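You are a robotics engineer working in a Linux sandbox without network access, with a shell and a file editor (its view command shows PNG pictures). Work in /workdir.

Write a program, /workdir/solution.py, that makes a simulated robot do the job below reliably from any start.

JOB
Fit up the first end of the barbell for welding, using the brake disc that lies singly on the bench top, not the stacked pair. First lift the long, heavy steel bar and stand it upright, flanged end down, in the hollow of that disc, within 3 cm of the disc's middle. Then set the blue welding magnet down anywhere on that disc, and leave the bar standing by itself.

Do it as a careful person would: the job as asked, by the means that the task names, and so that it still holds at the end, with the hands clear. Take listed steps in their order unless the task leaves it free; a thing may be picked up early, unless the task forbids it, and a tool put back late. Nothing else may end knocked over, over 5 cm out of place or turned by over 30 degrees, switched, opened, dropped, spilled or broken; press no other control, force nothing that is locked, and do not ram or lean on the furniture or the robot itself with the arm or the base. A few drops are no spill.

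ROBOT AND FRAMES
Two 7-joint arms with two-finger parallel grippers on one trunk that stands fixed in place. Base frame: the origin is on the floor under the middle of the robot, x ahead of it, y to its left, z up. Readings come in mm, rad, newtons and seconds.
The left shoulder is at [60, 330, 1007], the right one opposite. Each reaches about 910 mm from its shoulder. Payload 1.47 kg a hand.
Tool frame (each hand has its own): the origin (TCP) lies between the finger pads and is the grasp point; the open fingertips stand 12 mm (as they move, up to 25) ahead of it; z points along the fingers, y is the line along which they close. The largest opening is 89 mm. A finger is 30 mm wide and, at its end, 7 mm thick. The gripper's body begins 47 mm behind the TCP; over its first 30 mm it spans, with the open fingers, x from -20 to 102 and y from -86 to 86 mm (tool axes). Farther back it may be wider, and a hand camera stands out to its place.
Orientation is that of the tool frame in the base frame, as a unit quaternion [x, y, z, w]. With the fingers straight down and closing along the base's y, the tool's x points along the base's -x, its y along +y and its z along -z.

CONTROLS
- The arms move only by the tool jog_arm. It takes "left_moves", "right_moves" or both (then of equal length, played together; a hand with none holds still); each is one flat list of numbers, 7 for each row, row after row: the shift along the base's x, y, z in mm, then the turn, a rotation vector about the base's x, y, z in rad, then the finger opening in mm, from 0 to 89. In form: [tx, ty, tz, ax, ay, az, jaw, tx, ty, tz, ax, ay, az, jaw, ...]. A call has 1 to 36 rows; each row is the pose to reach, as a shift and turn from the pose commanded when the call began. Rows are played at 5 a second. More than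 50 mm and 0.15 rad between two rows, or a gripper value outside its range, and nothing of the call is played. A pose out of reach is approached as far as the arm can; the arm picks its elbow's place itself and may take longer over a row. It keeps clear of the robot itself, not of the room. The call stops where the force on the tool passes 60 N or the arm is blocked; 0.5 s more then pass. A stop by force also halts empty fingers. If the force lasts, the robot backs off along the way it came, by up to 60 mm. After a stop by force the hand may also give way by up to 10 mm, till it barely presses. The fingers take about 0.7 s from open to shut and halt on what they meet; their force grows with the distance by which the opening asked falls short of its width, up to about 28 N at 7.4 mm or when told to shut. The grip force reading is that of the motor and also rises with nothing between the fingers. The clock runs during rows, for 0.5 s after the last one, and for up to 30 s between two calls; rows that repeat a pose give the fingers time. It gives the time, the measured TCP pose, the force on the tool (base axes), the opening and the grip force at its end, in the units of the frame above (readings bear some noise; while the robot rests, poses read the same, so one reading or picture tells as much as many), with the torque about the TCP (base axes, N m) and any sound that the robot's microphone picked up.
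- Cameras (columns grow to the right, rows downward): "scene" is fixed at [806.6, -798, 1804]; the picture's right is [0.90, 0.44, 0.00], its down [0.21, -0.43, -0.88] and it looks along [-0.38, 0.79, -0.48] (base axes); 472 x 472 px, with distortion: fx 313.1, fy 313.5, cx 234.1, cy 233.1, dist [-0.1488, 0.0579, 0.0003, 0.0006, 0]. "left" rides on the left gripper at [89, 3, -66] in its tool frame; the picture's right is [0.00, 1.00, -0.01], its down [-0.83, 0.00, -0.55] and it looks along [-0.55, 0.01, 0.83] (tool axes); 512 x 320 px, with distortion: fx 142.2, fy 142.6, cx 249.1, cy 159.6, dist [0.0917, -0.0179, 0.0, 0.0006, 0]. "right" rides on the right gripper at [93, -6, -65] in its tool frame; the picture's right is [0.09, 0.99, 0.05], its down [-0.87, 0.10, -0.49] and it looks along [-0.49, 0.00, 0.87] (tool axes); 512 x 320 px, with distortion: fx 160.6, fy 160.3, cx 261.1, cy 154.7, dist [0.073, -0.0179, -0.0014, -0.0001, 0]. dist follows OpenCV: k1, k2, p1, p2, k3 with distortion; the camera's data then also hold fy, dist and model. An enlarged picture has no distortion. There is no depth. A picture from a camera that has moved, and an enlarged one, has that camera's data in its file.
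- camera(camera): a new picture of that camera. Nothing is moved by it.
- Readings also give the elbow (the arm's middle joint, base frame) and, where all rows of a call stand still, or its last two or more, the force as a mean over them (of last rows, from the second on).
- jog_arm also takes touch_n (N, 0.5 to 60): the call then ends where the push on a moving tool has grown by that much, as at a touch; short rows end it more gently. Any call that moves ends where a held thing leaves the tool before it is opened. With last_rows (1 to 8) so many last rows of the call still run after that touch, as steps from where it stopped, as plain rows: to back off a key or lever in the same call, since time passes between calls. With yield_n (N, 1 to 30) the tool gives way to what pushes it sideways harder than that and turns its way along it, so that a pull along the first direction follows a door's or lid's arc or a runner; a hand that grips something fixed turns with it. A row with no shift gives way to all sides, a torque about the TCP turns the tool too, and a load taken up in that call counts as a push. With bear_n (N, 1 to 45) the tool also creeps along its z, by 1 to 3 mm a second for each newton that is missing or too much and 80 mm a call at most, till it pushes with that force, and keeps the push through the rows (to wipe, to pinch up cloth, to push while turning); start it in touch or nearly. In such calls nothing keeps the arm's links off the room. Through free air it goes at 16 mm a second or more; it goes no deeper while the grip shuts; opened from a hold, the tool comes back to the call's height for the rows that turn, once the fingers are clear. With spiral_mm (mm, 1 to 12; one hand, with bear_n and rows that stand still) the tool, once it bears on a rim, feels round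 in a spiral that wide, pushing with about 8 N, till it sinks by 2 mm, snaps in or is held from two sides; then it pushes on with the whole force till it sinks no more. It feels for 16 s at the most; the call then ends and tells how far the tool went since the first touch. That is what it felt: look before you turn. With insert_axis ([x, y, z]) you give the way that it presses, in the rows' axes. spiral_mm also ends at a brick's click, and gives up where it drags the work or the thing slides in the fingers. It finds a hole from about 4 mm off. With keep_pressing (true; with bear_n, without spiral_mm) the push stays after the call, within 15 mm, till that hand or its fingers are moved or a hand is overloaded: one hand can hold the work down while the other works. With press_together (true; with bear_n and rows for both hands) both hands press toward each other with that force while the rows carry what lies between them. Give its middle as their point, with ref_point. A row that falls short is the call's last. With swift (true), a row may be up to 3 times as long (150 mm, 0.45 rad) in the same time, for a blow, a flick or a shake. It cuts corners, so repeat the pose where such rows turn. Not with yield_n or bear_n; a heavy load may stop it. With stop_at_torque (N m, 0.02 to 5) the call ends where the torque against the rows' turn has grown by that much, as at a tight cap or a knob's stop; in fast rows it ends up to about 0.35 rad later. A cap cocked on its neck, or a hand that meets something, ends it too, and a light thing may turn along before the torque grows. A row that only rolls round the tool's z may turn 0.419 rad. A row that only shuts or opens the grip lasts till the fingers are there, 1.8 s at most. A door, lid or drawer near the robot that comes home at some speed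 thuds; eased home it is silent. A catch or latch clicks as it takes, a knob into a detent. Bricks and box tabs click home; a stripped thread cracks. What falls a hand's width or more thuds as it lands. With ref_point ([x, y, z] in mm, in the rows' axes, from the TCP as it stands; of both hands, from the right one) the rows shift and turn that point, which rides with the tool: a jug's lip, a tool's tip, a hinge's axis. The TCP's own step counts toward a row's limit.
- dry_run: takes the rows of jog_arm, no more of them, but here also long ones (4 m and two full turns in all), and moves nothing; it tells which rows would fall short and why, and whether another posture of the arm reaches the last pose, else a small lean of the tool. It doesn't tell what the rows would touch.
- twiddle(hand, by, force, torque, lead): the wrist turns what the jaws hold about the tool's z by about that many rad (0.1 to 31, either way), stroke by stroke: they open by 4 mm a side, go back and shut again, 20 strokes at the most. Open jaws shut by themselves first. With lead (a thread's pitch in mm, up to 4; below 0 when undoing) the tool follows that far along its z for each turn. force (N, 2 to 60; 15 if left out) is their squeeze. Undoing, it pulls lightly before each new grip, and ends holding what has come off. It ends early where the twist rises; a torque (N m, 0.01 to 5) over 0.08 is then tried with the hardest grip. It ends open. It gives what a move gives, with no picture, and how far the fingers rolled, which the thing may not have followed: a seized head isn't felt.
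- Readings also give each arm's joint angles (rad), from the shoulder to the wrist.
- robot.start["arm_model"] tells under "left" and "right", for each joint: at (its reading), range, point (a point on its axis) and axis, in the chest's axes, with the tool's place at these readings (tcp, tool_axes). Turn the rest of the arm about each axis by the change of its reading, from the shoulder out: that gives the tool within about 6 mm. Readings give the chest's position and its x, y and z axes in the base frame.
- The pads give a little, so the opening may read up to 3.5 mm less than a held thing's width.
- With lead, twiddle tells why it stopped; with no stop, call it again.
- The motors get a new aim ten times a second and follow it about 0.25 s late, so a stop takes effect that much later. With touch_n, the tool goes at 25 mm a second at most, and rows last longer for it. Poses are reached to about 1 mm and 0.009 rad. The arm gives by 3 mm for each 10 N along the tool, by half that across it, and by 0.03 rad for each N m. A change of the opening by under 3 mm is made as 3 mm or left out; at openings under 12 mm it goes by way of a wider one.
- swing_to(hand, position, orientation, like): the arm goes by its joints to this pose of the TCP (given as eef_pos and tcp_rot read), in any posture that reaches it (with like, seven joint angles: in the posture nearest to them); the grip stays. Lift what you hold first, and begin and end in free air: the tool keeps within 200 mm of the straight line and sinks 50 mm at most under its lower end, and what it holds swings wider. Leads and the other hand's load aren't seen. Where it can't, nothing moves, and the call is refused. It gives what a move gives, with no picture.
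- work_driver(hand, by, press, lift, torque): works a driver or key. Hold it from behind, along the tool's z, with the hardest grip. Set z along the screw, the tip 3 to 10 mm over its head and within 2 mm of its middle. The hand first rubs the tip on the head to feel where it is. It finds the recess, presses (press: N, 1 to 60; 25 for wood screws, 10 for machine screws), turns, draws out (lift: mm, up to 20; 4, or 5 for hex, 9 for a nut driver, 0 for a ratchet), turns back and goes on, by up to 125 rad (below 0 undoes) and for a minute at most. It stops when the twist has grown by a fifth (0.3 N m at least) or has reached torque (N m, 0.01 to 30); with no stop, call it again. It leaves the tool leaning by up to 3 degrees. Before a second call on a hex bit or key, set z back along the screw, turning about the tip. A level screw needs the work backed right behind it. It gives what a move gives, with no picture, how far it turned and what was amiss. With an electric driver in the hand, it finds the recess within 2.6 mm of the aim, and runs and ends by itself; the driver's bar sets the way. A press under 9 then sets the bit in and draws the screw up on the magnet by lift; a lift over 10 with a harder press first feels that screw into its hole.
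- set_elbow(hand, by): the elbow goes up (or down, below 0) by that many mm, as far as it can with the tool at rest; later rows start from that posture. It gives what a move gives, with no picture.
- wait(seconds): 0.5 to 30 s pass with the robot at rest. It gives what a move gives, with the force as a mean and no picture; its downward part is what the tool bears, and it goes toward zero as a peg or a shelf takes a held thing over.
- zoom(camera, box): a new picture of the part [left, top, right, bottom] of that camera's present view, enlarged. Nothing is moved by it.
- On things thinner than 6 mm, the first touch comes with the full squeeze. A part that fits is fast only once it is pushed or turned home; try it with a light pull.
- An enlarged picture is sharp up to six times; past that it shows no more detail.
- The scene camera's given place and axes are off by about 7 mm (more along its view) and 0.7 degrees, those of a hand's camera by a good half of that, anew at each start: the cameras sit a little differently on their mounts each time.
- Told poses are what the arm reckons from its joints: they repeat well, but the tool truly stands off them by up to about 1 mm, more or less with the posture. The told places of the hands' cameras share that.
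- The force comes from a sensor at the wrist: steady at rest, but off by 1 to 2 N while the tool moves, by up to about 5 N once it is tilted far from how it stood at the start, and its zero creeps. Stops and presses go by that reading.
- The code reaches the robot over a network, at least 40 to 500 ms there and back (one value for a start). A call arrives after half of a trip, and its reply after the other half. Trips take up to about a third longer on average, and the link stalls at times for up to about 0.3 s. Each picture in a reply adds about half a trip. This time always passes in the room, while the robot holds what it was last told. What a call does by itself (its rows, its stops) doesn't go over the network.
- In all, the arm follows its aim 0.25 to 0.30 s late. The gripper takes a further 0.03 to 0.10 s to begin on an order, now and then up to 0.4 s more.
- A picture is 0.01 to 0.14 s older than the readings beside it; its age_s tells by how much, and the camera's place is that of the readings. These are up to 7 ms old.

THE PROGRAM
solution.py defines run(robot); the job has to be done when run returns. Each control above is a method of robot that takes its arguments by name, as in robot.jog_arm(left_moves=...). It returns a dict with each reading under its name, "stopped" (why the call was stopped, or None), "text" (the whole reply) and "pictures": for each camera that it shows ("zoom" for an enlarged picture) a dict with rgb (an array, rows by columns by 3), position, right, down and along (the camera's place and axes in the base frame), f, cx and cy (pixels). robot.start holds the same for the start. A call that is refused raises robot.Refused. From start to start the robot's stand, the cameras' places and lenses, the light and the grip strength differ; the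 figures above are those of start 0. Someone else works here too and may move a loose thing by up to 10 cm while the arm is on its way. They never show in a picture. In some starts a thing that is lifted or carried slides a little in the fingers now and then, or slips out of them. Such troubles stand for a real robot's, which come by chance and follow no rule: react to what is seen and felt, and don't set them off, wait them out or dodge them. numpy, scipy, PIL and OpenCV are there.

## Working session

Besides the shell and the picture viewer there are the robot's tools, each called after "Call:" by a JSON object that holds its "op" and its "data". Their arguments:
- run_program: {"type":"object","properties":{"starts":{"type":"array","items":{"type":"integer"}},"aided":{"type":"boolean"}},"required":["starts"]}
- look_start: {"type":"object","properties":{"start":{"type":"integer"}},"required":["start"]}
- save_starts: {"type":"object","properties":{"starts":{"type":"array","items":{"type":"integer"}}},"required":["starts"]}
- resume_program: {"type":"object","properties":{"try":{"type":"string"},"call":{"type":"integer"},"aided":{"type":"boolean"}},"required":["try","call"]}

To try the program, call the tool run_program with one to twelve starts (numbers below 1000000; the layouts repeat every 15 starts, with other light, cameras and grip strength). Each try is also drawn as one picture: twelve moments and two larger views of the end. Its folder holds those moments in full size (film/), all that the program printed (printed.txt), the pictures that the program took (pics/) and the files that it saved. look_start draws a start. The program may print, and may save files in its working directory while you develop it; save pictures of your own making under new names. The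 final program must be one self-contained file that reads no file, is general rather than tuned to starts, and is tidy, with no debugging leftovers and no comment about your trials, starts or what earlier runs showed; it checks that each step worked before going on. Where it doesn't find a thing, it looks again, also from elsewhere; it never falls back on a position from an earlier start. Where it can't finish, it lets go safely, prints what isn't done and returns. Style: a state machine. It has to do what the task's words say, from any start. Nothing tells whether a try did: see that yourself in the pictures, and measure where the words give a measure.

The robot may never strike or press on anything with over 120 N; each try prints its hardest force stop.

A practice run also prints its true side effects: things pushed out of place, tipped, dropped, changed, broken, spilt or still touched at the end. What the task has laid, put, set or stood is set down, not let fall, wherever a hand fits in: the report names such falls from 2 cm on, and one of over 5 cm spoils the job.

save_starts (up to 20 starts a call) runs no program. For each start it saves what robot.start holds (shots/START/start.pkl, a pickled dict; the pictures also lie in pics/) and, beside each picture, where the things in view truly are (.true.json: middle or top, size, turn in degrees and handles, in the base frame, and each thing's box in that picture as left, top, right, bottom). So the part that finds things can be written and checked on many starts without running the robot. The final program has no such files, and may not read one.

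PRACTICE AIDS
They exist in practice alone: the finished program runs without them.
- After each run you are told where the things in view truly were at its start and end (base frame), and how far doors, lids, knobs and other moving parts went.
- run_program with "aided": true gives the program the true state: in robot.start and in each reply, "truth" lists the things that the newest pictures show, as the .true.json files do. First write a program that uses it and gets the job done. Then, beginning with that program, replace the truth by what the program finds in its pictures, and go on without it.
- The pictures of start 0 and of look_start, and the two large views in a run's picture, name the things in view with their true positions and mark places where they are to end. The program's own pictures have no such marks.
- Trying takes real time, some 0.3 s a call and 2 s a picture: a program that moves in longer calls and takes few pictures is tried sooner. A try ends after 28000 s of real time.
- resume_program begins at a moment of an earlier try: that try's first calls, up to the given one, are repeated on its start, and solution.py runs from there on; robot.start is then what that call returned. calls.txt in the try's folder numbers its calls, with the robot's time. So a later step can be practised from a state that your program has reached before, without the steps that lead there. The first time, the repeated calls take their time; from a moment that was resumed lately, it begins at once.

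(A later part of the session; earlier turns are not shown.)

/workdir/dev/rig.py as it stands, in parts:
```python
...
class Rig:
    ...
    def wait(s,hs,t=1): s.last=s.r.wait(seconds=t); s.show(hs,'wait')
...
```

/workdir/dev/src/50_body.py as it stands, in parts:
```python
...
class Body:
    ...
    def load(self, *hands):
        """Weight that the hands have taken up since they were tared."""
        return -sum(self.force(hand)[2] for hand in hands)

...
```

```bash
cd /workdir && cat runs/012_start26/log.txt | cut -c1-220 | tail -130; ls runs/012_start26 | head -100; cat runs/012_start26/printed.txt
```

```text
== survey pic 0
1 jog_a 2s |l 260 330 1346 F 0.1 -0.2 -0.2 T 0.04 0.02 0.00 w89.0 |r 260 -330 1347 F -0.3 -0.2 -0.2 T 0.03 -0.04 -0.01 w89.0  
    find_magnet p2 True  magnet[srllr/5] 451.1 -137.2 852.8 -44.6 69.5 c6 3s
    find_all p2 []  bar[llr/3] 506.8 363.7 1288.5 14.0 0.0 0.0 disc[srllr/5] 561.9 107.3 878.0 128.0 0.0 0.0 magnet[srllr/5] 452.3 -133.1 851.0 -44.6 69.5 c12 6s
4 swing 10s |l 275 309 1373 q 0.9 -0.7 -0.3 1.4 -0.2 2.0 -1.7  
5 swing 12s |l 290 288 1399 q 0.6 -0.9 -0.1 1.7 -0.1 1.6 -0.9  
6 swing 14s |l 307 268 1426 q 0.2 -1.1 0.0 2.0 0.0 1.1 -0.0  
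7 swing 16s |r 275 -309 1373 q -0.6 -0.7 0.2 1.4 0.2 2.0 1.8  
8 swing 17s |r 291 -288 1399 q -0.1 -0.9 0.1 1.7 0.1 1.5 0.9  
9 swing 19s |r 306 -267 1425 q 0.2 -1.1 0.0 2.0 0.0 1.1 0.0  
    track p5 5.7  bar[lsr/6] 512.5 363.9 1288.5 14.4 0.0 0.0 c15 1s
    track p5 0.7  disc[slr/8] 565.1 105.8 879.3 128.7 0.0 0.0 c18 0s
    track p5 1.1  magnet[lr/7] 455.1 -134.9 852.9 -44.4 69.2 c20 0s
    find_all p5 []  bar[llrlsr/6] 511.2 363.8 1288.5 14.3 0.0 0.0 disc[srllrslr/8] 564.6 105.7 879.4 128.7 0.0 0.0 magnet[srllrlr/7] 455.1 -134.9 852.9 -44.4 69.2 c20 0s
== plan_holds pic 5
13 swing 22s |r 342 -186 1329 q 0.4 -1.1 0.0 2.3 0.0 0.8 -0.0  
14 swing 24s |r 378 -106 1234 q 0.6 -1.0 0.0 2.6 0.0 0.4 -0.0  
15 swing 25s |r 414 -25 1138 q 0.7 -0.6 0.0 2.7 0.0 -0.1 -0.0  
    track p7 0.3  disc[r/9] 564.9 105.9 880.2 128.9 0.0 0.0 c22 0s
    track p7 0.8  bar[sr/8] 510.7 364.0 1288.5 14.4 0.1 0.0 c22 0s
    track p7 None  magnet[/7] 454.9 -135.1 853.9 -44.3 69.1 c22 0s
{'left': Hold(z=np.float64(1438.7468163760686), pitch=0.0), 'right': Hold(z=np.float64(1178.7468163760686), pitch=0.0)} len 950 bench 839.7631461560131
== reach_bar pic 7
18 swing 27s |r 418 103 1158 q 0.9 -0.2 0.0 2.5 0.0 -0.4 -0.0  
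19 swing 29s |r 424 230 1178 q 0.9 0.2 0.1 2.1 0.0 -0.7 -0.0  
20 swing 30s |l 329 310 1431 q 0.1 -1.1 -0.0 2.2 0.0 0.8 -0.0  
21 swing 31s |l 351 353 1438 q -0.1 -1.2 -0.0 2.4 -0.0 0.4 0.0  
    track p9 1.1  bar[lr/10] 509.6 364.2 1288.5 14.4 0.0 0.0 c23 0s
24 jog_a 34s |l 415 356 1439 F 0.0 0.2 -0.5 T 0.00 -0.09 -0.04 w89.0 |r 457 285 1179 F -0.6 -1.3 1.7 T -0.21 0.13 0.05 w89.0  
    track p11 0.2  bar[lr/12] 509.5 364.2 1288.5 14.5 0.0 0.0 c24 0s
27 jog_a 36s |l 465 361 1439 F 0.2 0.0 -0.6 T 0.00 -0.09 0.01 w89.0 |r 486 327 1179 F -0.7 -1.4 1.8 T -0.23 0.14 0.04 w89.0  
    track p13 0.1  bar[lr/14] 509.4 364.2 1288.5 14.5 0.0 0.0 c24 0s
30 jog_a 38s |l 509 364 1439 F 0.1 0.5 0.0 T -0.01 -0.02 -0.07 w89.0 |r 509 364 1178 F -0.7 -1.4 1.5 T -0.19 0.11 0.05 w89.0  
== grip_bar pic 13
31 wait 40s |l 509 364 1439 F 0.3 0.3 -0.3 T 0.01 -0.06 -0.04 w89.0 |r 509 364 1178 F -0.5 -1.3 1.5 T -0.20 0.11 0.05 w89.0  
32 jog_a 41s |l 510 364 1438 F -0.2 -0.1 -0.1 T -0.02 -0.02 0.01 w40.3 |r 509 364 1178 F -0.1 0.1 0.0 T 0.01 0.00 -0.02 w40.6  
33 jog_a 42s |l 510 364 1438 F 1.0 0.8 0.5 T 0.12 -0.01 -0.23 w30.1 |r 508 364 1178 F -1.9 0.6 0.9 T -0.23 0.04 0.28 w30.1  
== lift_bar pic 13
34 jog_a 45s |l 508 365 1452 F -0.4 1.2 3.5 T 0.17 0.06 -0.11 w30.1 |r 510 365 1178 F -0.4 -1.7 -17.7 T 0.09 -0.08 0.16 w30.1 bar(511 365 1323 843 0 0) 
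35 jog_a 48s |l 509 364 1519 F 0.6 -0.2 -1.0 T 0.32 -0.07 -0.10 w30.1 |r 511 366 1246 F -0.7 0.0 -17.5 T -0.35 -0.17 0.12 w30.1 bar(509 365 1387 906 0 1) 
== carry_bar pic 13
37 pic bar(509 365 1388 907 0 1)
    track p16 None  disc[/9] 564.1 105.4 881.0 128.9 0.0 0.0 c24 0s
    gauge_bar p16 True  bar[lrs/3] 507.1 364.0 1519.0 14.6 -1.0 -0.4 c25 1s
39 jog_a 52s |l 510 364 1519 F 0.7 -0.8 -1.1 T 0.04 0.21 -0.03 w30.1 |r 506 364 1246 F -1.0 0.7 -17.2 T -0.29 -0.38 0.04 w30.1 bar(507 364 1388 908 0 0) 
40 dry every row is in reach
41 jog_a 54s |l 514 346 1518 F -0.9 -1.1 -11.5 T -0.04 -0.19 0.06 w30.1 |r 510 346 1249 F 0.0 -0.6 -5.9 T -0.05 0.06 0.04 w30.1 bar(510 346 1386 905 0 0) stopped in row 6 (left hand): TOUCH
42 wait 55s |l 514 347 1517 F 0.5 0.5 -11.0 T 0.15 -0.12 -0.24 w30.1 |r 509 347 1249 F -0.5 -1.3 -8.0 T 0.04 -0.08 0.32 w30.1 bar(510 347 1385 905 0 1) 
43 jog_a 59s |l 526 288 1518 F 0.6 0.5 -12.9 T 0.20 -0.17 -0.11 w30.1 |r 522 288 1249 F -1.3 -0.9 -5.8 T -0.04 -0.13 0.15 w30.1 bar(523 288 1386 905 0 0) 
44 jog_a 62s |l 531 260 1522 F 0.9 -0.2 -7.5 T 0.08 -0.42 0.19 w30.1 |r 528 260 1247 F -2.1 -1.2 -11.3 T 0.05 -0.16 -0.12 w30.1 bar(529 260 1383 903 0 0) stopped in row 8 (left hand): TOUCH
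45 wait 63s |l 532 261 1521 F -0.4 0.8 -6.9 T 0.18 0.15 -0.05 w30.1 |r 528 260 1246 F -0.2 -1.5 -11.9 T 0.17 -0.05 0.14 w30.1 bar(529 261 1382 902 0 1) 
46 jog_a 66s |l 544 201 1521 F 0.7 0.9 -7.7 T 0.08 -0.23 -0.37 w30.1 |r 540 202 1246 F -0.7 -0.7 -11.3 T 0.02 0.09 0.34 w30.1 bar(541 201 1383 902 0 1) 
47 jog_a 69s |l 551 164 1521 F 0.4 0.5 -7.0 T 0.15 -0.16 -0.37 w30.1 |r 548 164 1247 F -0.2 -0.8 -11.7 T 0.03 0.03 0.47 w30.1 bar(549 164 1383 903 0 0) 
48 pic bar(549 165 1383 902 0 0)
    track p19 None  disc[/9] 564.3 105.6 880.7 128.9 0.0 0.0 c25 0s
    gauge_bar p19 True  bar[lrs/3] 549.9 164.9 1521.4 14.6 0.3 0.2 c27 1s
51 dry every row is in reach
52 jog_a 74s |l 564 106 1521 F 0.1 -0.3 -7.9 T 0.00 -0.06 -0.33 w30.1 |r 560 106 1246 F -0.6 -0.1 -10.9 T -0.06 -0.04 0.45 w30.1 bar(562 106 1382 902 0 1) 
== lower_bar pic 19
53 jog_a 79s |l 564 106 1468 F -0.1 -0.4 -4.4 T 0.16 -0.09 -0.19 w30.1 |r 560 106 1193 F -0.5 1.3 -9.1 T 0.21 0.14 0.27 w30.1 bar(561 106 1329 849 0 0) stopped in row 17 (right hand): TOUCH
54 wait 80s |l 565 106 1468 F -0.2 0.2 -7.0 T 0.08 -0.03 -0.38 w30.1 |r 560 106 1193 F -0.9 -0.3 -10.3 T 0.11 0.12 0.47 w30.1 bar(562 106 1329 849 0 1) 
55 jog_a 81s |l 564 106 1468 F 0.6 -0.5 -5.9 T -0.07 -0.06 0.12 w30.1 |r 560 106 1194 F -1.9 -0.9 -6.4 T -0.18 0.01 -0.07 w30.1 bar(561 106 1329 849 0 0) 
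56 jog_a 83s |l 564 105 1468 F -0.1 -0.9 1.0 T 0.16 -0.05 -0.16 w30.1 |r 560 106 1194 F -1.6 0.9 -2.3 T 0.15 0.16 0.26 w30.1  
== plumb_bar pic 19
57 jog_a 84s |r 560 106 1194 F -0.3 -0.4 0.0 T 0.08 0.07 0.11 w89.0  
58 jog_a 88s |r 428 15 1190 F -0.3 -0.2 0.2 T 0.07 0.09 0.08 w89.0  
59 swing 89s |r 420 -5 1165 q 0.9 -0.5 -0.1 2.7 0.3 -0.5 -0.2  
60 swing 90s |r 412 -25 1141 q 0.7 -0.6 0.0 2.7 0.0 -0.2 -0.0  
    track p22 0.2  disc[r/10] 564.3 105.4 881.3 129.1 0.0 0.0 c25 0s
    gauge_bar p22 True  bar[lrs/3] 562.1 106.2 1468.1 14.6 0.2 -0.0 c26 1s
== release_bar pic 22
64 jog_a 95s |l 565 105 1467 F 0.1 -0.1 -0.1 T -0.03 -0.01 0.00 w34.9 bar(558 106 1329 849 0 0) 
65 jog_a 97s |l 565 105 1467 F -0.3 -0.4 0.0 T -0.02 0.00 0.04 w43.5  
66 jog_a 100s |l 565 105 1467 F -0.2 -0.3 0.0 T -0.03 0.00 0.02 w89.0  
    gauge_bar p25 True  bar[lrs/3] 557.3 105.5 1467.3 14.7 -0.1 -0.0 c25 1s
70 jog_a 104s |l 412 157 1465 F -0.1 -0.2 -0.4 T -0.06 -0.05 0.02 w89.0  
71 swing 105s |l 362 244 1445 q 0.1 -1.0 0.1 2.1 0.0 0.7 0.0  
72 swing 106s |l 313 330 1425 q -0.0 -1.1 0.0 2.0 0.0 1.1 0.0  
== find_magnet pic 25
    track p28 0.3  magnet[l/8] 454.0 -135.3 855.3 -44.3 69.3 c27 0s
== reach_magnet pic 28
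76 swing 108s |l 314 330 1425 q -0.0 -1.1 0.0 2.0 0.0 1.1 0.0  
77 swing 111s |r 379 -127 1235 q 1.9 -0.8 -0.4 2.2 1.8 -1.1 -2.0  
78 swing 114s |r 347 -229 1330 q 0.3 -1.1 0.0 2.3 0.0 0.8 -0.0  
79 swing 115s |r 314 -330 1426 q 0.0 -1.1 0.0 2.0 -0.0 1.1 0.0  
80 swing 117s |r 361 -265 1308 q 0.1 -0.9 0.0 2.0 0.0 1.3 0.9  
81 swing 119s |r 408 -200 1192 q 0.3 -0.5 0.0 2.0 0.0 1.4 1.9  
82 swing 121s |r 454 -135 1075 q 0.4 -0.1 0.0 1.9 0.0 1.4 2.8  
    track p29 1.1  magnet[r/9] 453.2 -134.7 856.3 -44.3 69.1 c29 0s
84 jog_a 127s |r 453 -135 951 F 0.5 1.2 -1.3 T 0.22 -0.11 -0.05 w89.0  
    track p30 0.2  magnet[r/10] 453.0 -134.6 856.6 -44.3 69.1 c29 0s
86 jog_a 130s |r 453 -135 893 F 0.4 1.2 -1.3 T 0.22 -0.12 -0.04 w89.0  
    track p31 0.1  magnet[r/11] 452.8 -134.7 856.9 -44.4 69.1 c29 0s
88 jog_a 132s |r 452 -134 875 F 0.4 1.5 -1.4 T 0.18 -0.12 -0.05 w89.0  
== grip_magnet pic 31
89 jog_a 135s |r 452 -135 855 F -0.4 1.4 -0.2 T 0.24 -0.19 -0.04 w89.0  stopped in row 13 (right hand): TOUCH
90 jog_a 137s |r 453 -134 865 F 0.5 1.3 -1.6 T 0.21 -0.10 -0.05 w89.0  
91 wait 138s |r 453 -134 865 F 0.4 1.2 -1.7 T 0.22 -0.11 -0.05 w89.0  
92 jog_a 140s |r 453 -134 865 F -0.3 0.1 0.2 T 0.06 -0.11 0.01 w69.4 mag(438 -119 850 843 -90 90) 
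93 jog_a 142s |r 453 -135 875 F 0.2 0.1 -2.4 T -0.02 0.02 0.00 w69.4 mag(437 -119 860 852 -90 90) 
== place_magnet pic 31
    track p33 None  disc[/10] 562.9 105.7 883.2 129.1 0.0 0.0 c29 0s
96 jog_a 144s |r 452 -134 921 F 0.2 -0.1 -2.7 T 0.00 0.00 -0.01 w69.4 mag(437 -119 906 899 -90 90) 
97 jog_a 147s |r 520 13 920 F -0.1 0.3 -2.6 T -0.05 -0.04 0.00 w69.4 mag(501 23 904 897 -70 91) 
98 jog_a 150s |r 521 13 908 F -0.2 0.1 -1.6 T -0.04 -0.02 0.01 w69.4 bar(629 105 1327 845 0 8) mag(502 23 893 886 -70 90) stopped in row 12 (right hand): TOUCH
99 jog_a 152s |r 521 13 909 F -0.3 0.1 0.0 T -0.01 -0.06 0.00 w89.0 bar(780 101 1269 836 0 32) 
100 jog_a 154s |r 521 13 992 F -0.3 0.1 0.1 T -0.02 -0.05 0.00 w89.0  
101 jog_a 155s |r 496 -53 1042 F -0.1 0.3 0.2 T -0.05 -0.02 0.00 w89.0  
== find_magnet pic 33
    track p36 0.9  magnet[r/1] 520.6 12.3 902.4 -24.0 69.3 c30 0s
== inspect pic 36
105 swing 157s |l 314 330 1425 q -0.0 -1.1 0.0 2.0 0.0 1.1 0.0  
106 swing 159s |r 435 -145 1169 q 0.3 -0.4 0.1 1.9 0.0 1.4 1.7  
107 swing 161s |r 375 -238 1297 q 0.2 -0.8 0.1 2.0 0.0 1.3 0.9  
108 swing 162s |r 314 -330 1426 q 0.0 -1.1 0.0 2.0 -0.0 1.1 -0.0  
    track p39 0.2  disc[lr/12] 562.8 105.6 883.1 129.5 0.0 0.0 c33 0s
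    track p39 None  bar[/3] 556.3 105.9 1467.3 14.7 -0.1 -0.0 c33 0s
calls.txt
film
film.png
log.txt
p001_survey_left.pkl
p002_survey_right.pkl
p003_survey_left.pkl
p004_survey_right.pkl
p005_survey_scene.pkl
p006_plan_holds_right.pkl
p007_plan_holds_scene.pkl
p008_reach_bar_left.pkl
p009_reach_bar_right.pkl
p010_reach_bar_left.pkl
p011_reach_bar_right.pkl
p012_reach_bar_left.pkl
p013_reach_bar_right.pkl
p014_carry_bar_left.pkl
p015_carry_bar_right.pkl
p016_carry_bar_scene.pkl
p017_carry_bar_left.pkl
p018_carry_bar_right.pkl
p019_carry_bar_scene.pkl
p020_plumb_bar_left.pkl
p021_plumb_bar_right.pkl
p022_plumb_bar_scene.pkl
p023_release_bar_left.pkl
p024_release_bar_right.pkl
p025_release_bar_scene.pkl
p026_find_magnet_left.pkl
p027_find_magnet_right.pkl
p028_find_magnet_scene.pkl
p029_reach_magnet_right.pkl
p030_reach_magnet_right.pkl
p031_reach_magnet_right.pkl
p032_place_magnet_right.pkl
p033_place_magnet_scene.pkl
p034_find_magnet_left.pkl
p035_find_magnet_right.pkl
p036_find_magnet_scene.pkl
p037_inspect_left.pkl
p038_inspect_right.pkl
p039_inspect_scene.pkl
pics
printed.txt
solution.py
start.pkl
Stopped, as the bar is no longer seen in its place. Not done: leave the bar standing in the disc.
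su plho reba grba liba caba loba plba reba fima rema grma plma fima in
```

```bash
cd /workdir; ls runs/012_start26/film runs/012_start26/pics | head -70; sed -n 90,102p runs/012_start26/calls.txt | cut -c1-300; python3 -c "
import pickle
o=pickle.load(open('runs/012_start26/p033_place_magnet_scene.pkl','rb'))
for k,t in o['T'].items(): print(k,t)
"
```

```text
runs/012_start26/film:
00_0s.png
01_20s.png
02_31s.png
03_42s.png
04_54s.png
05_70s.png
06_90s.png
07_100s.png
08_114s.png
09_130s.png
10_150s.png
11_163s.png

runs/012_start26/pics:
000_left.json
000_left.png
000_right.json
000_right.png
000_scene.json
000_scene.png
002_left.json
002_left.png
003_right.json
003_right.png
012_left.json
012_left.png
013_right.json
013_right.png
014_scene.json
014_scene.png
019_right.json
019_right.png
020_scene.json
020_scene.png
026_left.json
026_left.png
027_right.json
027_right.png
029_left.json
029_left.png
030_right.json
030_right.png
032_left.json
032_left.png
034_right.json
034_right.png
043_left.json
043_left.png
044_right.json
044_right.png
045_scene.json
045_scene.png
058_left.json
058_left.png
059_right.json
059_right.png
060_scene.json
060_scene.png
074_left.json
074_left.png
075_right.json
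075_right.png
076_scene.json
076_scene.png
081_left.json
081_left.png
082_right.json
082_right.png
083_scene.json
90 136.7 s jog_arm
91 137.8 s wait
92 139.6 s jog_arm
93 141.7 s jog_arm
94 141.8 s camera
95 141.9 s camera
96 143.8 s jog_arm
97 147.4 s jog_arm
98 150.4 s jog_arm
99 151.5 s jog_arm
100 153.7 s jog_arm
101 155.3 s jog_arm
102 155.5 s camera
steel barbell bar {'name': 'steel barbell bar', 'centre': [558.0, 106.0, 1329.0], 'size': [75.0, 75.0, 960.0], 'yaw': -118.0, 'tilt': 0, 'foot_top_z': [849.0, 1809.0]}
rusty disc hub {'name': 'rusty disc hub', 'top': [564.0, 105.0, 849.0], 'size': [79.0, 79.0], 'yaw': -102.0}
welding magnet {'name': 'welding magnet', 'centre': [437.0, -119.0, 860.0], 'size': [92.0, 14.0, 92.0], 'yaw': -90.0, 'tilt': 90, 'foot_top_z': [852.0, 867.0]}
brake disc {'name': 'brake disc', 'centre': [564.0, 105.0, 864.0], 'size': [261.0, 261.0, 43.0], 'yaw': -90.0, 'tilt': 0, 'foot_top_z': [843.0, 886.0]}
lid {'name': 'lid', 'centre': [797.0, 226.0, 994.0], 'size': [65.0, 65.0, 45.0], 'yaw': 39.0, 'tilt': 0, 'foot_top_z': [971.0, 1017.0]}
large steel washer {'name': 'large steel washer', 'centre': [829.0, -40.0, 845.0], 'size': [75.0, 75.0, 4.0], 'yaw': -119.0, 'tilt': 0, 'foot_top_z': [843.0, 847.0]}
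square tube insert {'name': 'square tube insert', 'centre': [885.0, 322.0, 1132.0], 'size': [28.0, 28.0, 21.0], 'yaw': -65.0, 'tilt': 0, 'foot_top_z': [1121.0, 1142.0]}
penetrating oil can {'name': 'penetrating oil can', 'centre': [797.0, 226.0, 923.0], 'size': [65.0, 65.0, 160.0], 'yaw': 39.0, 'tilt': 0, 'foot_top_z': [843.0, 1003.0]}
clamping knob {'name': 'clamping knob', 'centre': [895.0, 291.0, 1130.0], 'size': [31.0, 27.0, 18.0], 'yaw': -90.0, 'tilt': 0, 'foot_top_z': [1121.0, 1139.0]}
welding gauntlet {'name': 'welding gauntlet', 'centre': [464.0, 591.0, 857.0], 'corners': [[626.0, 615.0, 852.0], [357.0, 702.0, 863.0], [331.0, 537.0, 854.0], [608.0, 519.0, 852.0]], 'top_z': 883.0}
camera mount {'name': 'camera mount', 'centre': [919.0, 370.0, 1141.0], 'size': [33.0, 35.0, 39.0], 'yaw': -58.0, 'tilt': 0, 'foot_top_z': [1121.0, 1160.0]}
brass hinge {'name': 'brass hinge', 'centre': [943.0, 278.0, 1123.0], 'size': [23.0, 40.0, 5.0], 'yaw': -112.0, 'tilt': 0, 'foot_top_z': [1121.0, 1126.0]}
front hinge leaf {'name': 'front hinge leaf', 'centre': [924.0, 258.0, 1125.0], 'moves': 'turns', 'axis': [0.96, -0.27, 0.0], 'pivot': [921.0, 247.0, 1123.0], 'now': -0.0, 'shut_open': [0.0, 180.0]}
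top drawer {'name': 'top drawer', 'centre': [462.0, 382.0, 734.0], 'handles': [[245.0, 380.0, 761.0]], 'moves': 'slides', 'axis': [-1.0, -0.01, 0.0], 'now': 0.0, 'shut_open': [0.0, 390.0]}
wood screw {'name': 'wood screw', 'centre': [891.0, 266.0, 1124.0], 'size': [15.0, 8.0, 6.0], 'yaw': -102.0, 'tilt': 2, 'foot_top_z': [1121.0, 1127.0]}
thumb screw {'name': 'thumb screw', 'centre': [942.0, 384.0, 1153.0], 'handles': [[943.0, 385.0, 1153.0]], 'moves': 'turns', 'axis': [0.84, 0.54, 0.0], 'pivot': [943.0, 385.0, 1153.0], 'now': 0.0, 'shut_open': [0.0, 720.0]}
back hinge leaf {'name': 'back hinge leaf', 'centre': [944.0, 280.0, 1125.0], 'moves': 'turns', 'axis': [0.93, -0.37, 0.0], 'pivot': [940.0, 270.0, 1123.0], 'now': -0.0, 'shut_open': [0.0, 180.0]}
magnetic pick-up tool {'name': 'magnetic pick-up tool', 'centre': [914.0, 560.0, 1236.0], 'size': [34.0, 34.0, 230.0], 'yaw': -90.0, 'tilt': 0, 'foot_top_z': [1121.0, 1351.0]}
paint marker {'name': 'paint marker', 'centre': [974.0, 158.0, 1131.0], 'size': [156.0, 22.0, 21.0], 'yaw': -36.0, 'tilt': 0, 'foot_top_z': [1121.0, 1142.0]}
steel practice plate {'name': 'steel practice plate', 'centre': [692.0, -469.0, 845.0], 'size': [103.0, 51.0, 5.0], 'yaw': -95.0, 'tilt': 0, 'foot_top_z': [843.0, 848.0]}
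wheel bolt {'name': 'wheel bolt', 'centre': [875.0, -264.0, 858.0], 'size': [22.0, 19.0, 30.0], 'yaw': -72.0, 'tilt': 0, 'foot_top_z': [843.0, 873.0]}
```

View /workdir/runs/012_start26/film.png

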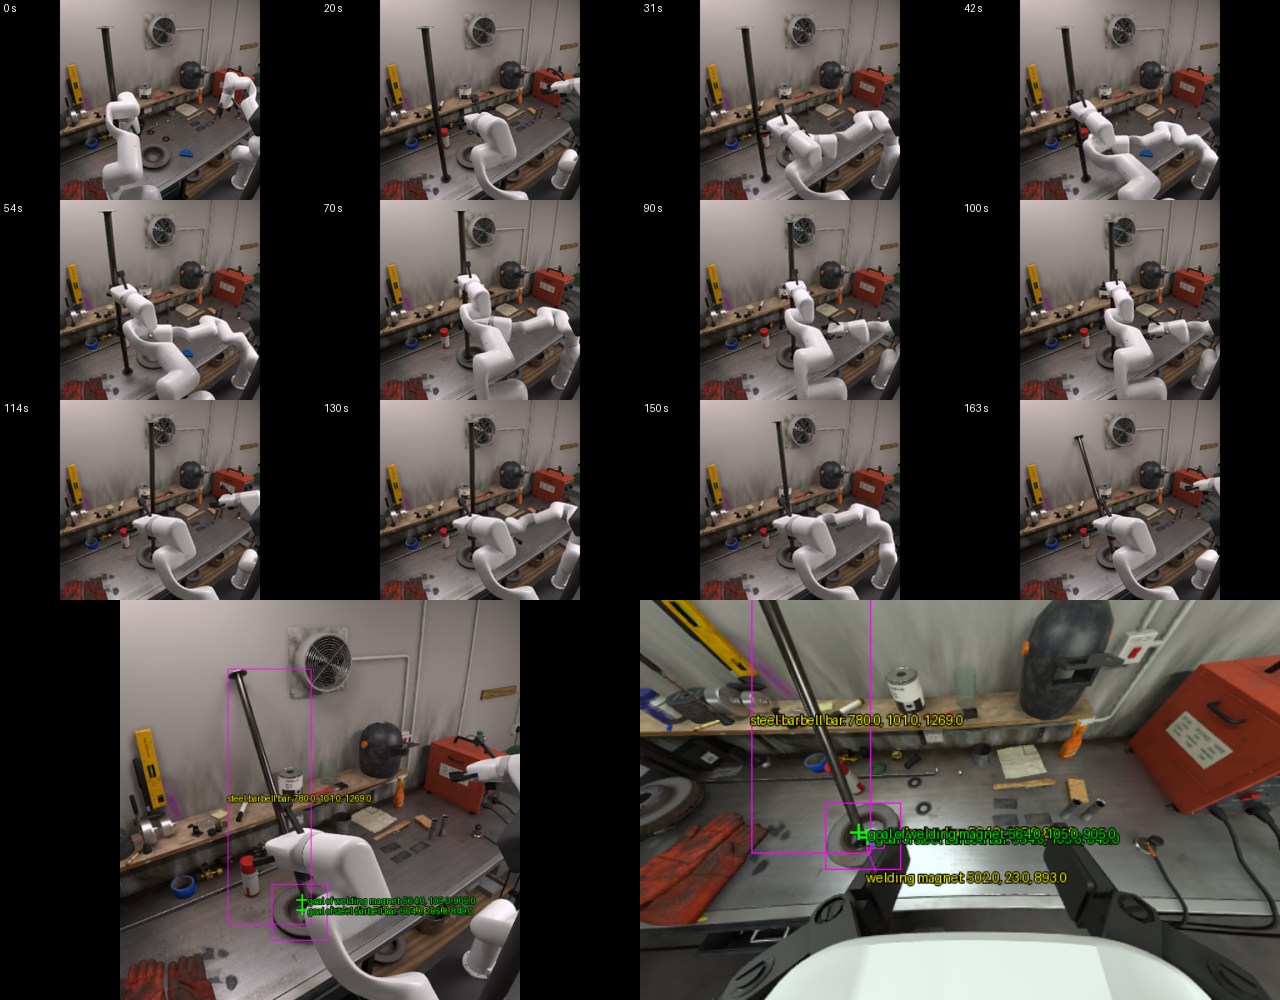

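```bash
cd /workdir && cat > solution.py <<'EOF'
import numpy as np
def run(robot):
    def rep(tag,o):
        T={t['name']:t for t in o.get('truth',[])}
        s=f"{tag} t={o.get('time')} pos={o.get('right_eef_pos')} F={o.get('right_ft_force')} T={o.get('right_torque')}"
        for n in('steel barbell bar','welding magnet','rusty disc hub'):
            if n in T: t=T[n]; s+=f" {n[:7]} {t.get('centre',t.get('top'))} {t.get('foot_top_z')} {t.get('tilt')}"
        print(s, [x for x in o['text'].split('\n') if 'sound' in x or 'heard' in x])
    rep('start',robot.start)
    for i in range(2): rep('hold',robot.jog_arm(right_moves=[0,0,0,0,0,0,0]))
    for i in range(16): rep('down',robot.jog_arm(right_moves=[0,0,-1,0,0,0,0]))
EOF
```

```text
(no output)
```

Call:
{"op": "resume_program", "data": {"try": "012_start26", "call": 97, "aided": true}}

```text
start 26: the program ran to its end; ended at 163 s after 18 calls; force stops 0; side effects: magnet is still touched; picture: runs/013_start26/film.png
truly, at the start (base frame, mm): steel barbell bar middle [509.0, 364.0, 1323.0], turned -90.0 degrees; rusty disc hub top [564.0, 105.0, 849.0], turned -102.0 degrees; welding magnet middle [438.0, -118.0, 850.0], turned -90.0 degrees; brake disc middle [564.0, 105.0, 864.0], turned -90.0 degrees; lid middle [797.0, 226.0, 994.0], turned 39.0 degrees
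truly, at the end (base frame, mm): steel barbell bar middle [558.0, 106.0, 1329.0], turned -118.0 degrees; rusty disc hub top [564.0, 105.0, 849.0], turned -102.0 degrees; welding magnet middle [502.0, 23.0, 893.0], turned -70.0 degrees; brake disc middle [564.0, 105.0, 864.0], turned -90.0 degrees; large steel washer middle [681.0, -102.0, 845.0], turned -112.0 degrees; large steel washer middle [829.0, -40.0, 845.0], turned -119.0 degrees; penetrating oil can middle [797.0, 226.0, 923.0], turned 39.0 degrees; lid middle [797.0, 226.0, 994.0], turned 39.0 degrees; wheel bolt middle [896.0, -146.0, 858.0], turned -82.0 degrees; top drawer middle [462.0, 382.0, 734.0], slid to 0.0 (shut 0.0, open 390.0); gasket ring middle [928.0, 167.0, 846.0], turned -18.0 degrees; grinder side handle middle [960.0, -18.0, 864.0], turned -40.0 degrees
truly, parts that move: top drawer slides from 0 (shut) to 390 (open) mm: 0 at the start, 0 to 0 on the way, 0 at the end; thumb screw turns from 0 (shut) to 720 (open) degrees: 0 at the start, 0 to 0 on the way, 0 at the end
] 0 welding [501.0, 22.0, 899.0] [892.0, 907.0] 91 rusty d [564.0, 105.0, 849.0] None None []
down t=154.4 pos=[520.7, 13.1, 913.4] F=[-0.4, 0.0, -2.6] T=[-0.01, -0.06, 0.0] steel b [558.0, 106.0, 1329.0] [849.0, 1809.0] 0 welding [501.0, 23.0, 898.0] [891.0, 906.0] 91 rusty d [564.0, 105.0, 849.0] None None []
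down t=155.2 pos=[520.6, 12.9, 912.2] F=[-0.4, 0.1, -2.7] T=[-0.02, -0.06, -0.01] steel b [558.0, 106.0, 1329.0] [849.0, 1809.0] 0 welding [501.0, 22.0, 897.0] [890.0, 905.0] 91 rusty d [564.0, 105.0, 849.0] None None []
down t=156.1 pos=[520.6, 12.7, 911.4] F=[-0.1, 0.3, -2.8] T=[-0.05, -0.02, 0.0] steel b [558.0, 106.0, 1329.0] [849.0, 1809.0] 0 welding [501.0, 22.0, 896.0] [889.0, 904.0] 91 rusty d [564.0, 105.0, 849.0] None None []
down t=156.9 pos=[520.6, 12.7, 910.6] F=[-0.1, 0.1, -2.8] T=[-0.02, -0.03, 0.0] steel b [558.0, 106.0, 1329.0] [849.0, 1809.0] 0 welding [501.0, 22.0, 895.0] [888.0, 903.0] 91 rusty d [564.0, 105.0, 849.0] None None []
down t=157.8 pos=[521.1, 13.5, 909.4] F=[-0.3, 0.0, -2.6] T=[0.0, -0.06, 0.0] steel b [558.0, 106.0, 1329.0] [849.0, 1809.0] 0 welding [502.0, 23.0, 894.0] [887.0, 902.0] 91 rusty d [564.0, 105.0, 849.0] None None []
down t=158.7 pos=[521.4, 13.3, 908.6] F=[-0.1, 0.0, -2.4] T=[-0.01, -0.02, 0.0] steel b [558.0, 106.0, 1329.0] [849.0, 1809.0] 0 welding [502.0, 23.0, 893.0] [886.0, 901.0] 91 rusty d [564.0, 105.0, 849.0] None None []
down t=159.5 pos=[521.5, 13.4, 908.5] F=[0.0, 0.2, -0.9] T=[-0.02, 0.03, 0.0] steel b [556.0, 106.0, 1329.0] [849.0, 1809.0] 0 welding [502.0, 23.0, 893.0] [886.0, 901.0] 90 rusty d [564.0, 105.0, 849.0] None None []
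down t=160.4 pos=[521.5, 13.4, 908.4] F=[-0.1, -0.1, 1.7] T=[-0.04, 0.16, 0.01] steel b [559.0, 106.0, 1329.0] [849.0, 1809.0] 0 welding [502.0, 23.0, 893.0] [886.0, 901.0] 90 rusty d [564.0, 105.0, 849.0] None None []
down t=161.3 pos=[521.6, 13.4, 908.3] F=[-0.3, -0.5, 3.9] T=[-0.06, 0.26, 0.02] steel b [558.0, 106.0, 1329.0] [849.0, 1809.0] 0 welding [502.0, 23.0, 893.0] [886.0, 901.0] 90 rusty d [564.0, 105.0, 849.0] None None []
down t=162.1 pos=[521.5, 13.3, 908.3] F=[0.5, 0.7, 4.8] T=[-0.07, 0.23, -0.02] steel b [558.0, 106.0, 1329.0] [849.0, 1809.0] 0 welding [502.0, 23.0, 893.0] [886.0, 901.0] 90 rusty d [564.0, 105.0, 849.0] None None []
down t=163.0 pos=[521.8, 13.6, 908.1] F=[-0.6, -0.7, 6.1] T=[-0.09, 0.33, 0.02] steel b [558.0, 106.0, 1329.0] [849.0, 1809.0] 0 welding [502.0, 23.0, 893.0] [886.0, 900.0] 90 rusty d [564.0, 105.0, 849.0] None None []
```

```bash
cd /workdir && cat > solution.py <<'EOF'
import numpy as np
def run(robot):
    def bar(o):
        T={t['name']:t for t in o.get('truth',[])}
        t=T.get('steel barbell bar')
        return f"{t['centre'][0]-558:.0f},{t['centre'][1]-106:.0f}" if t else '?'
    def rep(tag,o,n=0):
        s=f"{tag} t={o.get('time')} z={o.get('right_eef_pos')[2]} F={o.get('right_ft_force')[2]} "+bar(o)
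        for i in range(n): s+=' '+bar(robot.camera(camera='scene'))
        print(s)
    def mv(d,n=1,**k): return robot.jog_arm(right_moves=[v for i in range(n) for v in (0,0,d*(i+1)/n,0,0,0,0)],**k)
    rep('near',mv(-10,3))
    for k,w in enumerate((0,0,5,20)):
        if w: robot.wait(seconds=w)
        rep(f'touch{w}',mv(-3.5),8)
        rep('lift',mv(3.5),3)
EOF
```

```text
(no output)
```

Call:
{"op": "resume_program", "data": {"try": "012_start26", "call": 97, "aided": true}}

```text
start 26: the program ran to its end; ended at 189 s after 55 calls; force stops 0; side effects: magnet is still touched; picture: runs/014_start26/film.png
truly, at the start (base frame, mm): steel barbell bar middle [509.0, 364.0, 1323.0], turned -90.0 degrees; rusty disc hub top [564.0, 105.0, 849.0], turned -102.0 degrees; welding magnet middle [438.0, -118.0, 850.0], turned -90.0 degrees; brake disc middle [564.0, 105.0, 864.0], turned -90.0 degrees; lid middle [797.0, 226.0, 994.0], turned 39.0 degrees
truly, at the end (base frame, mm): steel barbell bar middle [795.0, 97.0, 1277.0], turned -115.0 degrees; rusty disc hub top [564.0, 105.0, 849.0], turned -102.0 degrees; welding magnet middle [502.0, 23.0, 895.0], turned -70.0 degrees; brake disc middle [564.0, 105.0, 864.0], turned -90.0 degrees; large steel washer middle [681.0, -102.0, 845.0], turned -112.0 degrees; large steel washer middle [829.0, -40.0, 845.0], turned -119.0 degrees; penetrating oil can middle [797.0, 226.0, 923.0], turned 39.0 degrees; lid middle [797.0, 226.0, 994.0], turned 39.0 degrees; top drawer middle [462.0, 382.0, 734.0], slid to 0.0 (shut 0.0, open 390.0); gasket ring middle [928.0, 167.0, 846.0], turned -18.0 degrees; grinder side handle middle [960.0, -18.0, 864.0], turned -40.0 degrees
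truly, parts that move: top drawer slides from 0 (shut) to 390 (open) mm: 0 at the start, 0 to 0 on the way, 0 at the end
near t=148.6 z=909.1 F=-2.3 0,0
touch0 t=149.5 z=908.3 F=2.7 22,-1 27,-1 35,-1 47,-1 64,-1 92,-1 144,-2 210,-3 231,-4
lift t=151.6 z=909.0 F=-2.4 237,-8 237,-8 237,-9 237,-9
touch0 t=152.8 z=908.0 F=2.1 237,-9 237,-9 237,-9 237,-9 237,-9 237,-9 237,-9 237,-9 237,-9
lift t=154.9 z=909.3 F=-2.6 237,-9 237,-9 237,-9 237,-9
touch5 t=161.8 z=908.3 F=1.1 237,-9 237,-9 237,-9 237,-9 237,-9 237,-9 237,-9 237,-9 237,-9
lift t=164.5 z=910.2 F=-2.6 237,-9 237,-9 237,-9 237,-9
touch20 t=186.4 z=908.3 F=0.0 237,-9 237,-9 237,-9 237,-9 237,-9 237,-9 237,-9 237,-9 237,-9
lift t=188.3 z=909.8 F=-2.6 237,-9 237,-9 237,-9 237,-9
```

```bash
cd /workdir && cat > solution.py <<'EOF'
import numpy as np
def run(robot):
    def bar(o):
        T={t['name']:t for t in o.get('truth',[])}
        t=T.get('steel barbell bar')
        return f"{t['centre'][0]-558:.0f},{t['centre'][1]-106:.0f}" if t else '?'
    def rep(tag,o,n=0):
        s=f"{tag} t={o.get('time')} z={o.get('right_eef_pos')[2]} F={o.get('right_ft_force')[2]} "+bar(o)
        for i in range(n): s+=' '+bar(robot.camera(camera='scene'))
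        print(s)
    def mv(d,n=1,**k): return robot.jog_arm(right_moves=[v for i in range(n) for v in (0,0,d*(i+1)/n,0,0,0,0)],**k)
    for i in range(2): mv(0)
    for i in range(11): mv(-1)
    rep('first',mv(-1),8)
    rep('lift',mv(2.5),3)
    for k,w in enumerate((0,0,3,20)):
        if w: robot.wait(seconds=w)
        rep(f'touch{w}',mv(-3.5),6)
        rep('lift',mv(3.5),2)
EOF
```

```text
(no output)
```

Call:
{"op": "resume_program", "data": {"try": "012_start26", "call": 97, "aided": true}}

```text
start 26: the program ran to its end; ended at 198 s after 68 calls; force stops 0; side effects: magnet is still touched; picture: runs/015_start26/film.png
truly, at the start (base frame, mm): steel barbell bar middle [509.0, 364.0, 1323.0], turned -90.0 degrees; rusty disc hub top [564.0, 105.0, 849.0], turned -102.0 degrees; welding magnet middle [438.0, -118.0, 850.0], turned -90.0 degrees; brake disc middle [564.0, 105.0, 864.0], turned -90.0 degrees; lid middle [797.0, 226.0, 994.0], turned 39.0 degrees
truly, at the end (base frame, mm): steel barbell bar middle [558.0, 106.0, 1329.0], turned -118.0 degrees; rusty disc hub top [564.0, 105.0, 849.0], turned -102.0 degrees; welding magnet middle [502.0, 23.0, 895.0], turned -70.0 degrees; brake disc middle [564.0, 105.0, 864.0], turned -90.0 degrees; large steel washer middle [681.0, -102.0, 845.0], turned -112.0 degrees; large steel washer middle [829.0, -40.0, 845.0], turned -119.0 degrees; penetrating oil can middle [797.0, 226.0, 923.0], turned 39.0 degrees; lid middle [797.0, 226.0, 994.0], turned 39.0 degrees; top drawer middle [462.0, 382.0, 734.0], slid to 0.0 (shut 0.0, open 390.0); gasket ring middle [928.0, 167.0, 846.0], turned -18.0 degrees; grinder side handle middle [960.0, -18.0, 864.0], turned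 -40.0 degrees
truly, parts that move: top drawer slides from 0 (shut) to 390 (open) mm: 0 at the start, 0 to 0 on the way, 0 at the end
first t=159.5 z=908.5 F=-0.9 -2,0 1,0 2,0 -1,0 1,0 0,0 0,0 0,0 0,0
lift t=161.5 z=909.3 F=-2.7 0,0 0,0 0,0 0,0
touch0 t=162.7 z=908.3 F=1.3 0,0 0,0 0,0 0,0 0,0 0,0 0,0
lift t=164.6 z=908.8 F=-2.6 0,0 0,0 0,0
touch0 t=165.7 z=908.3 F=0.9 0,0 0,0 0,0 0,0 0,0 0,0 0,0
lift t=168.2 z=910.3 F=-2.5 0,0 0,0 0,0
touch3 t=173.0 z=908.3 F=-0.9 0,0 0,0 0,0 0,0 0,0 0,0 0,0
lift t=174.6 z=910.2 F=-2.7 0,0 0,0 0,0
touch20 t=196.3 z=908.2 F=-0.9 0,0 0,0 0,0 0,0 0,0 0,0 0,0
lift t=198.0 z=909.9 F=-2.8 0,0 0,0 0,0
```

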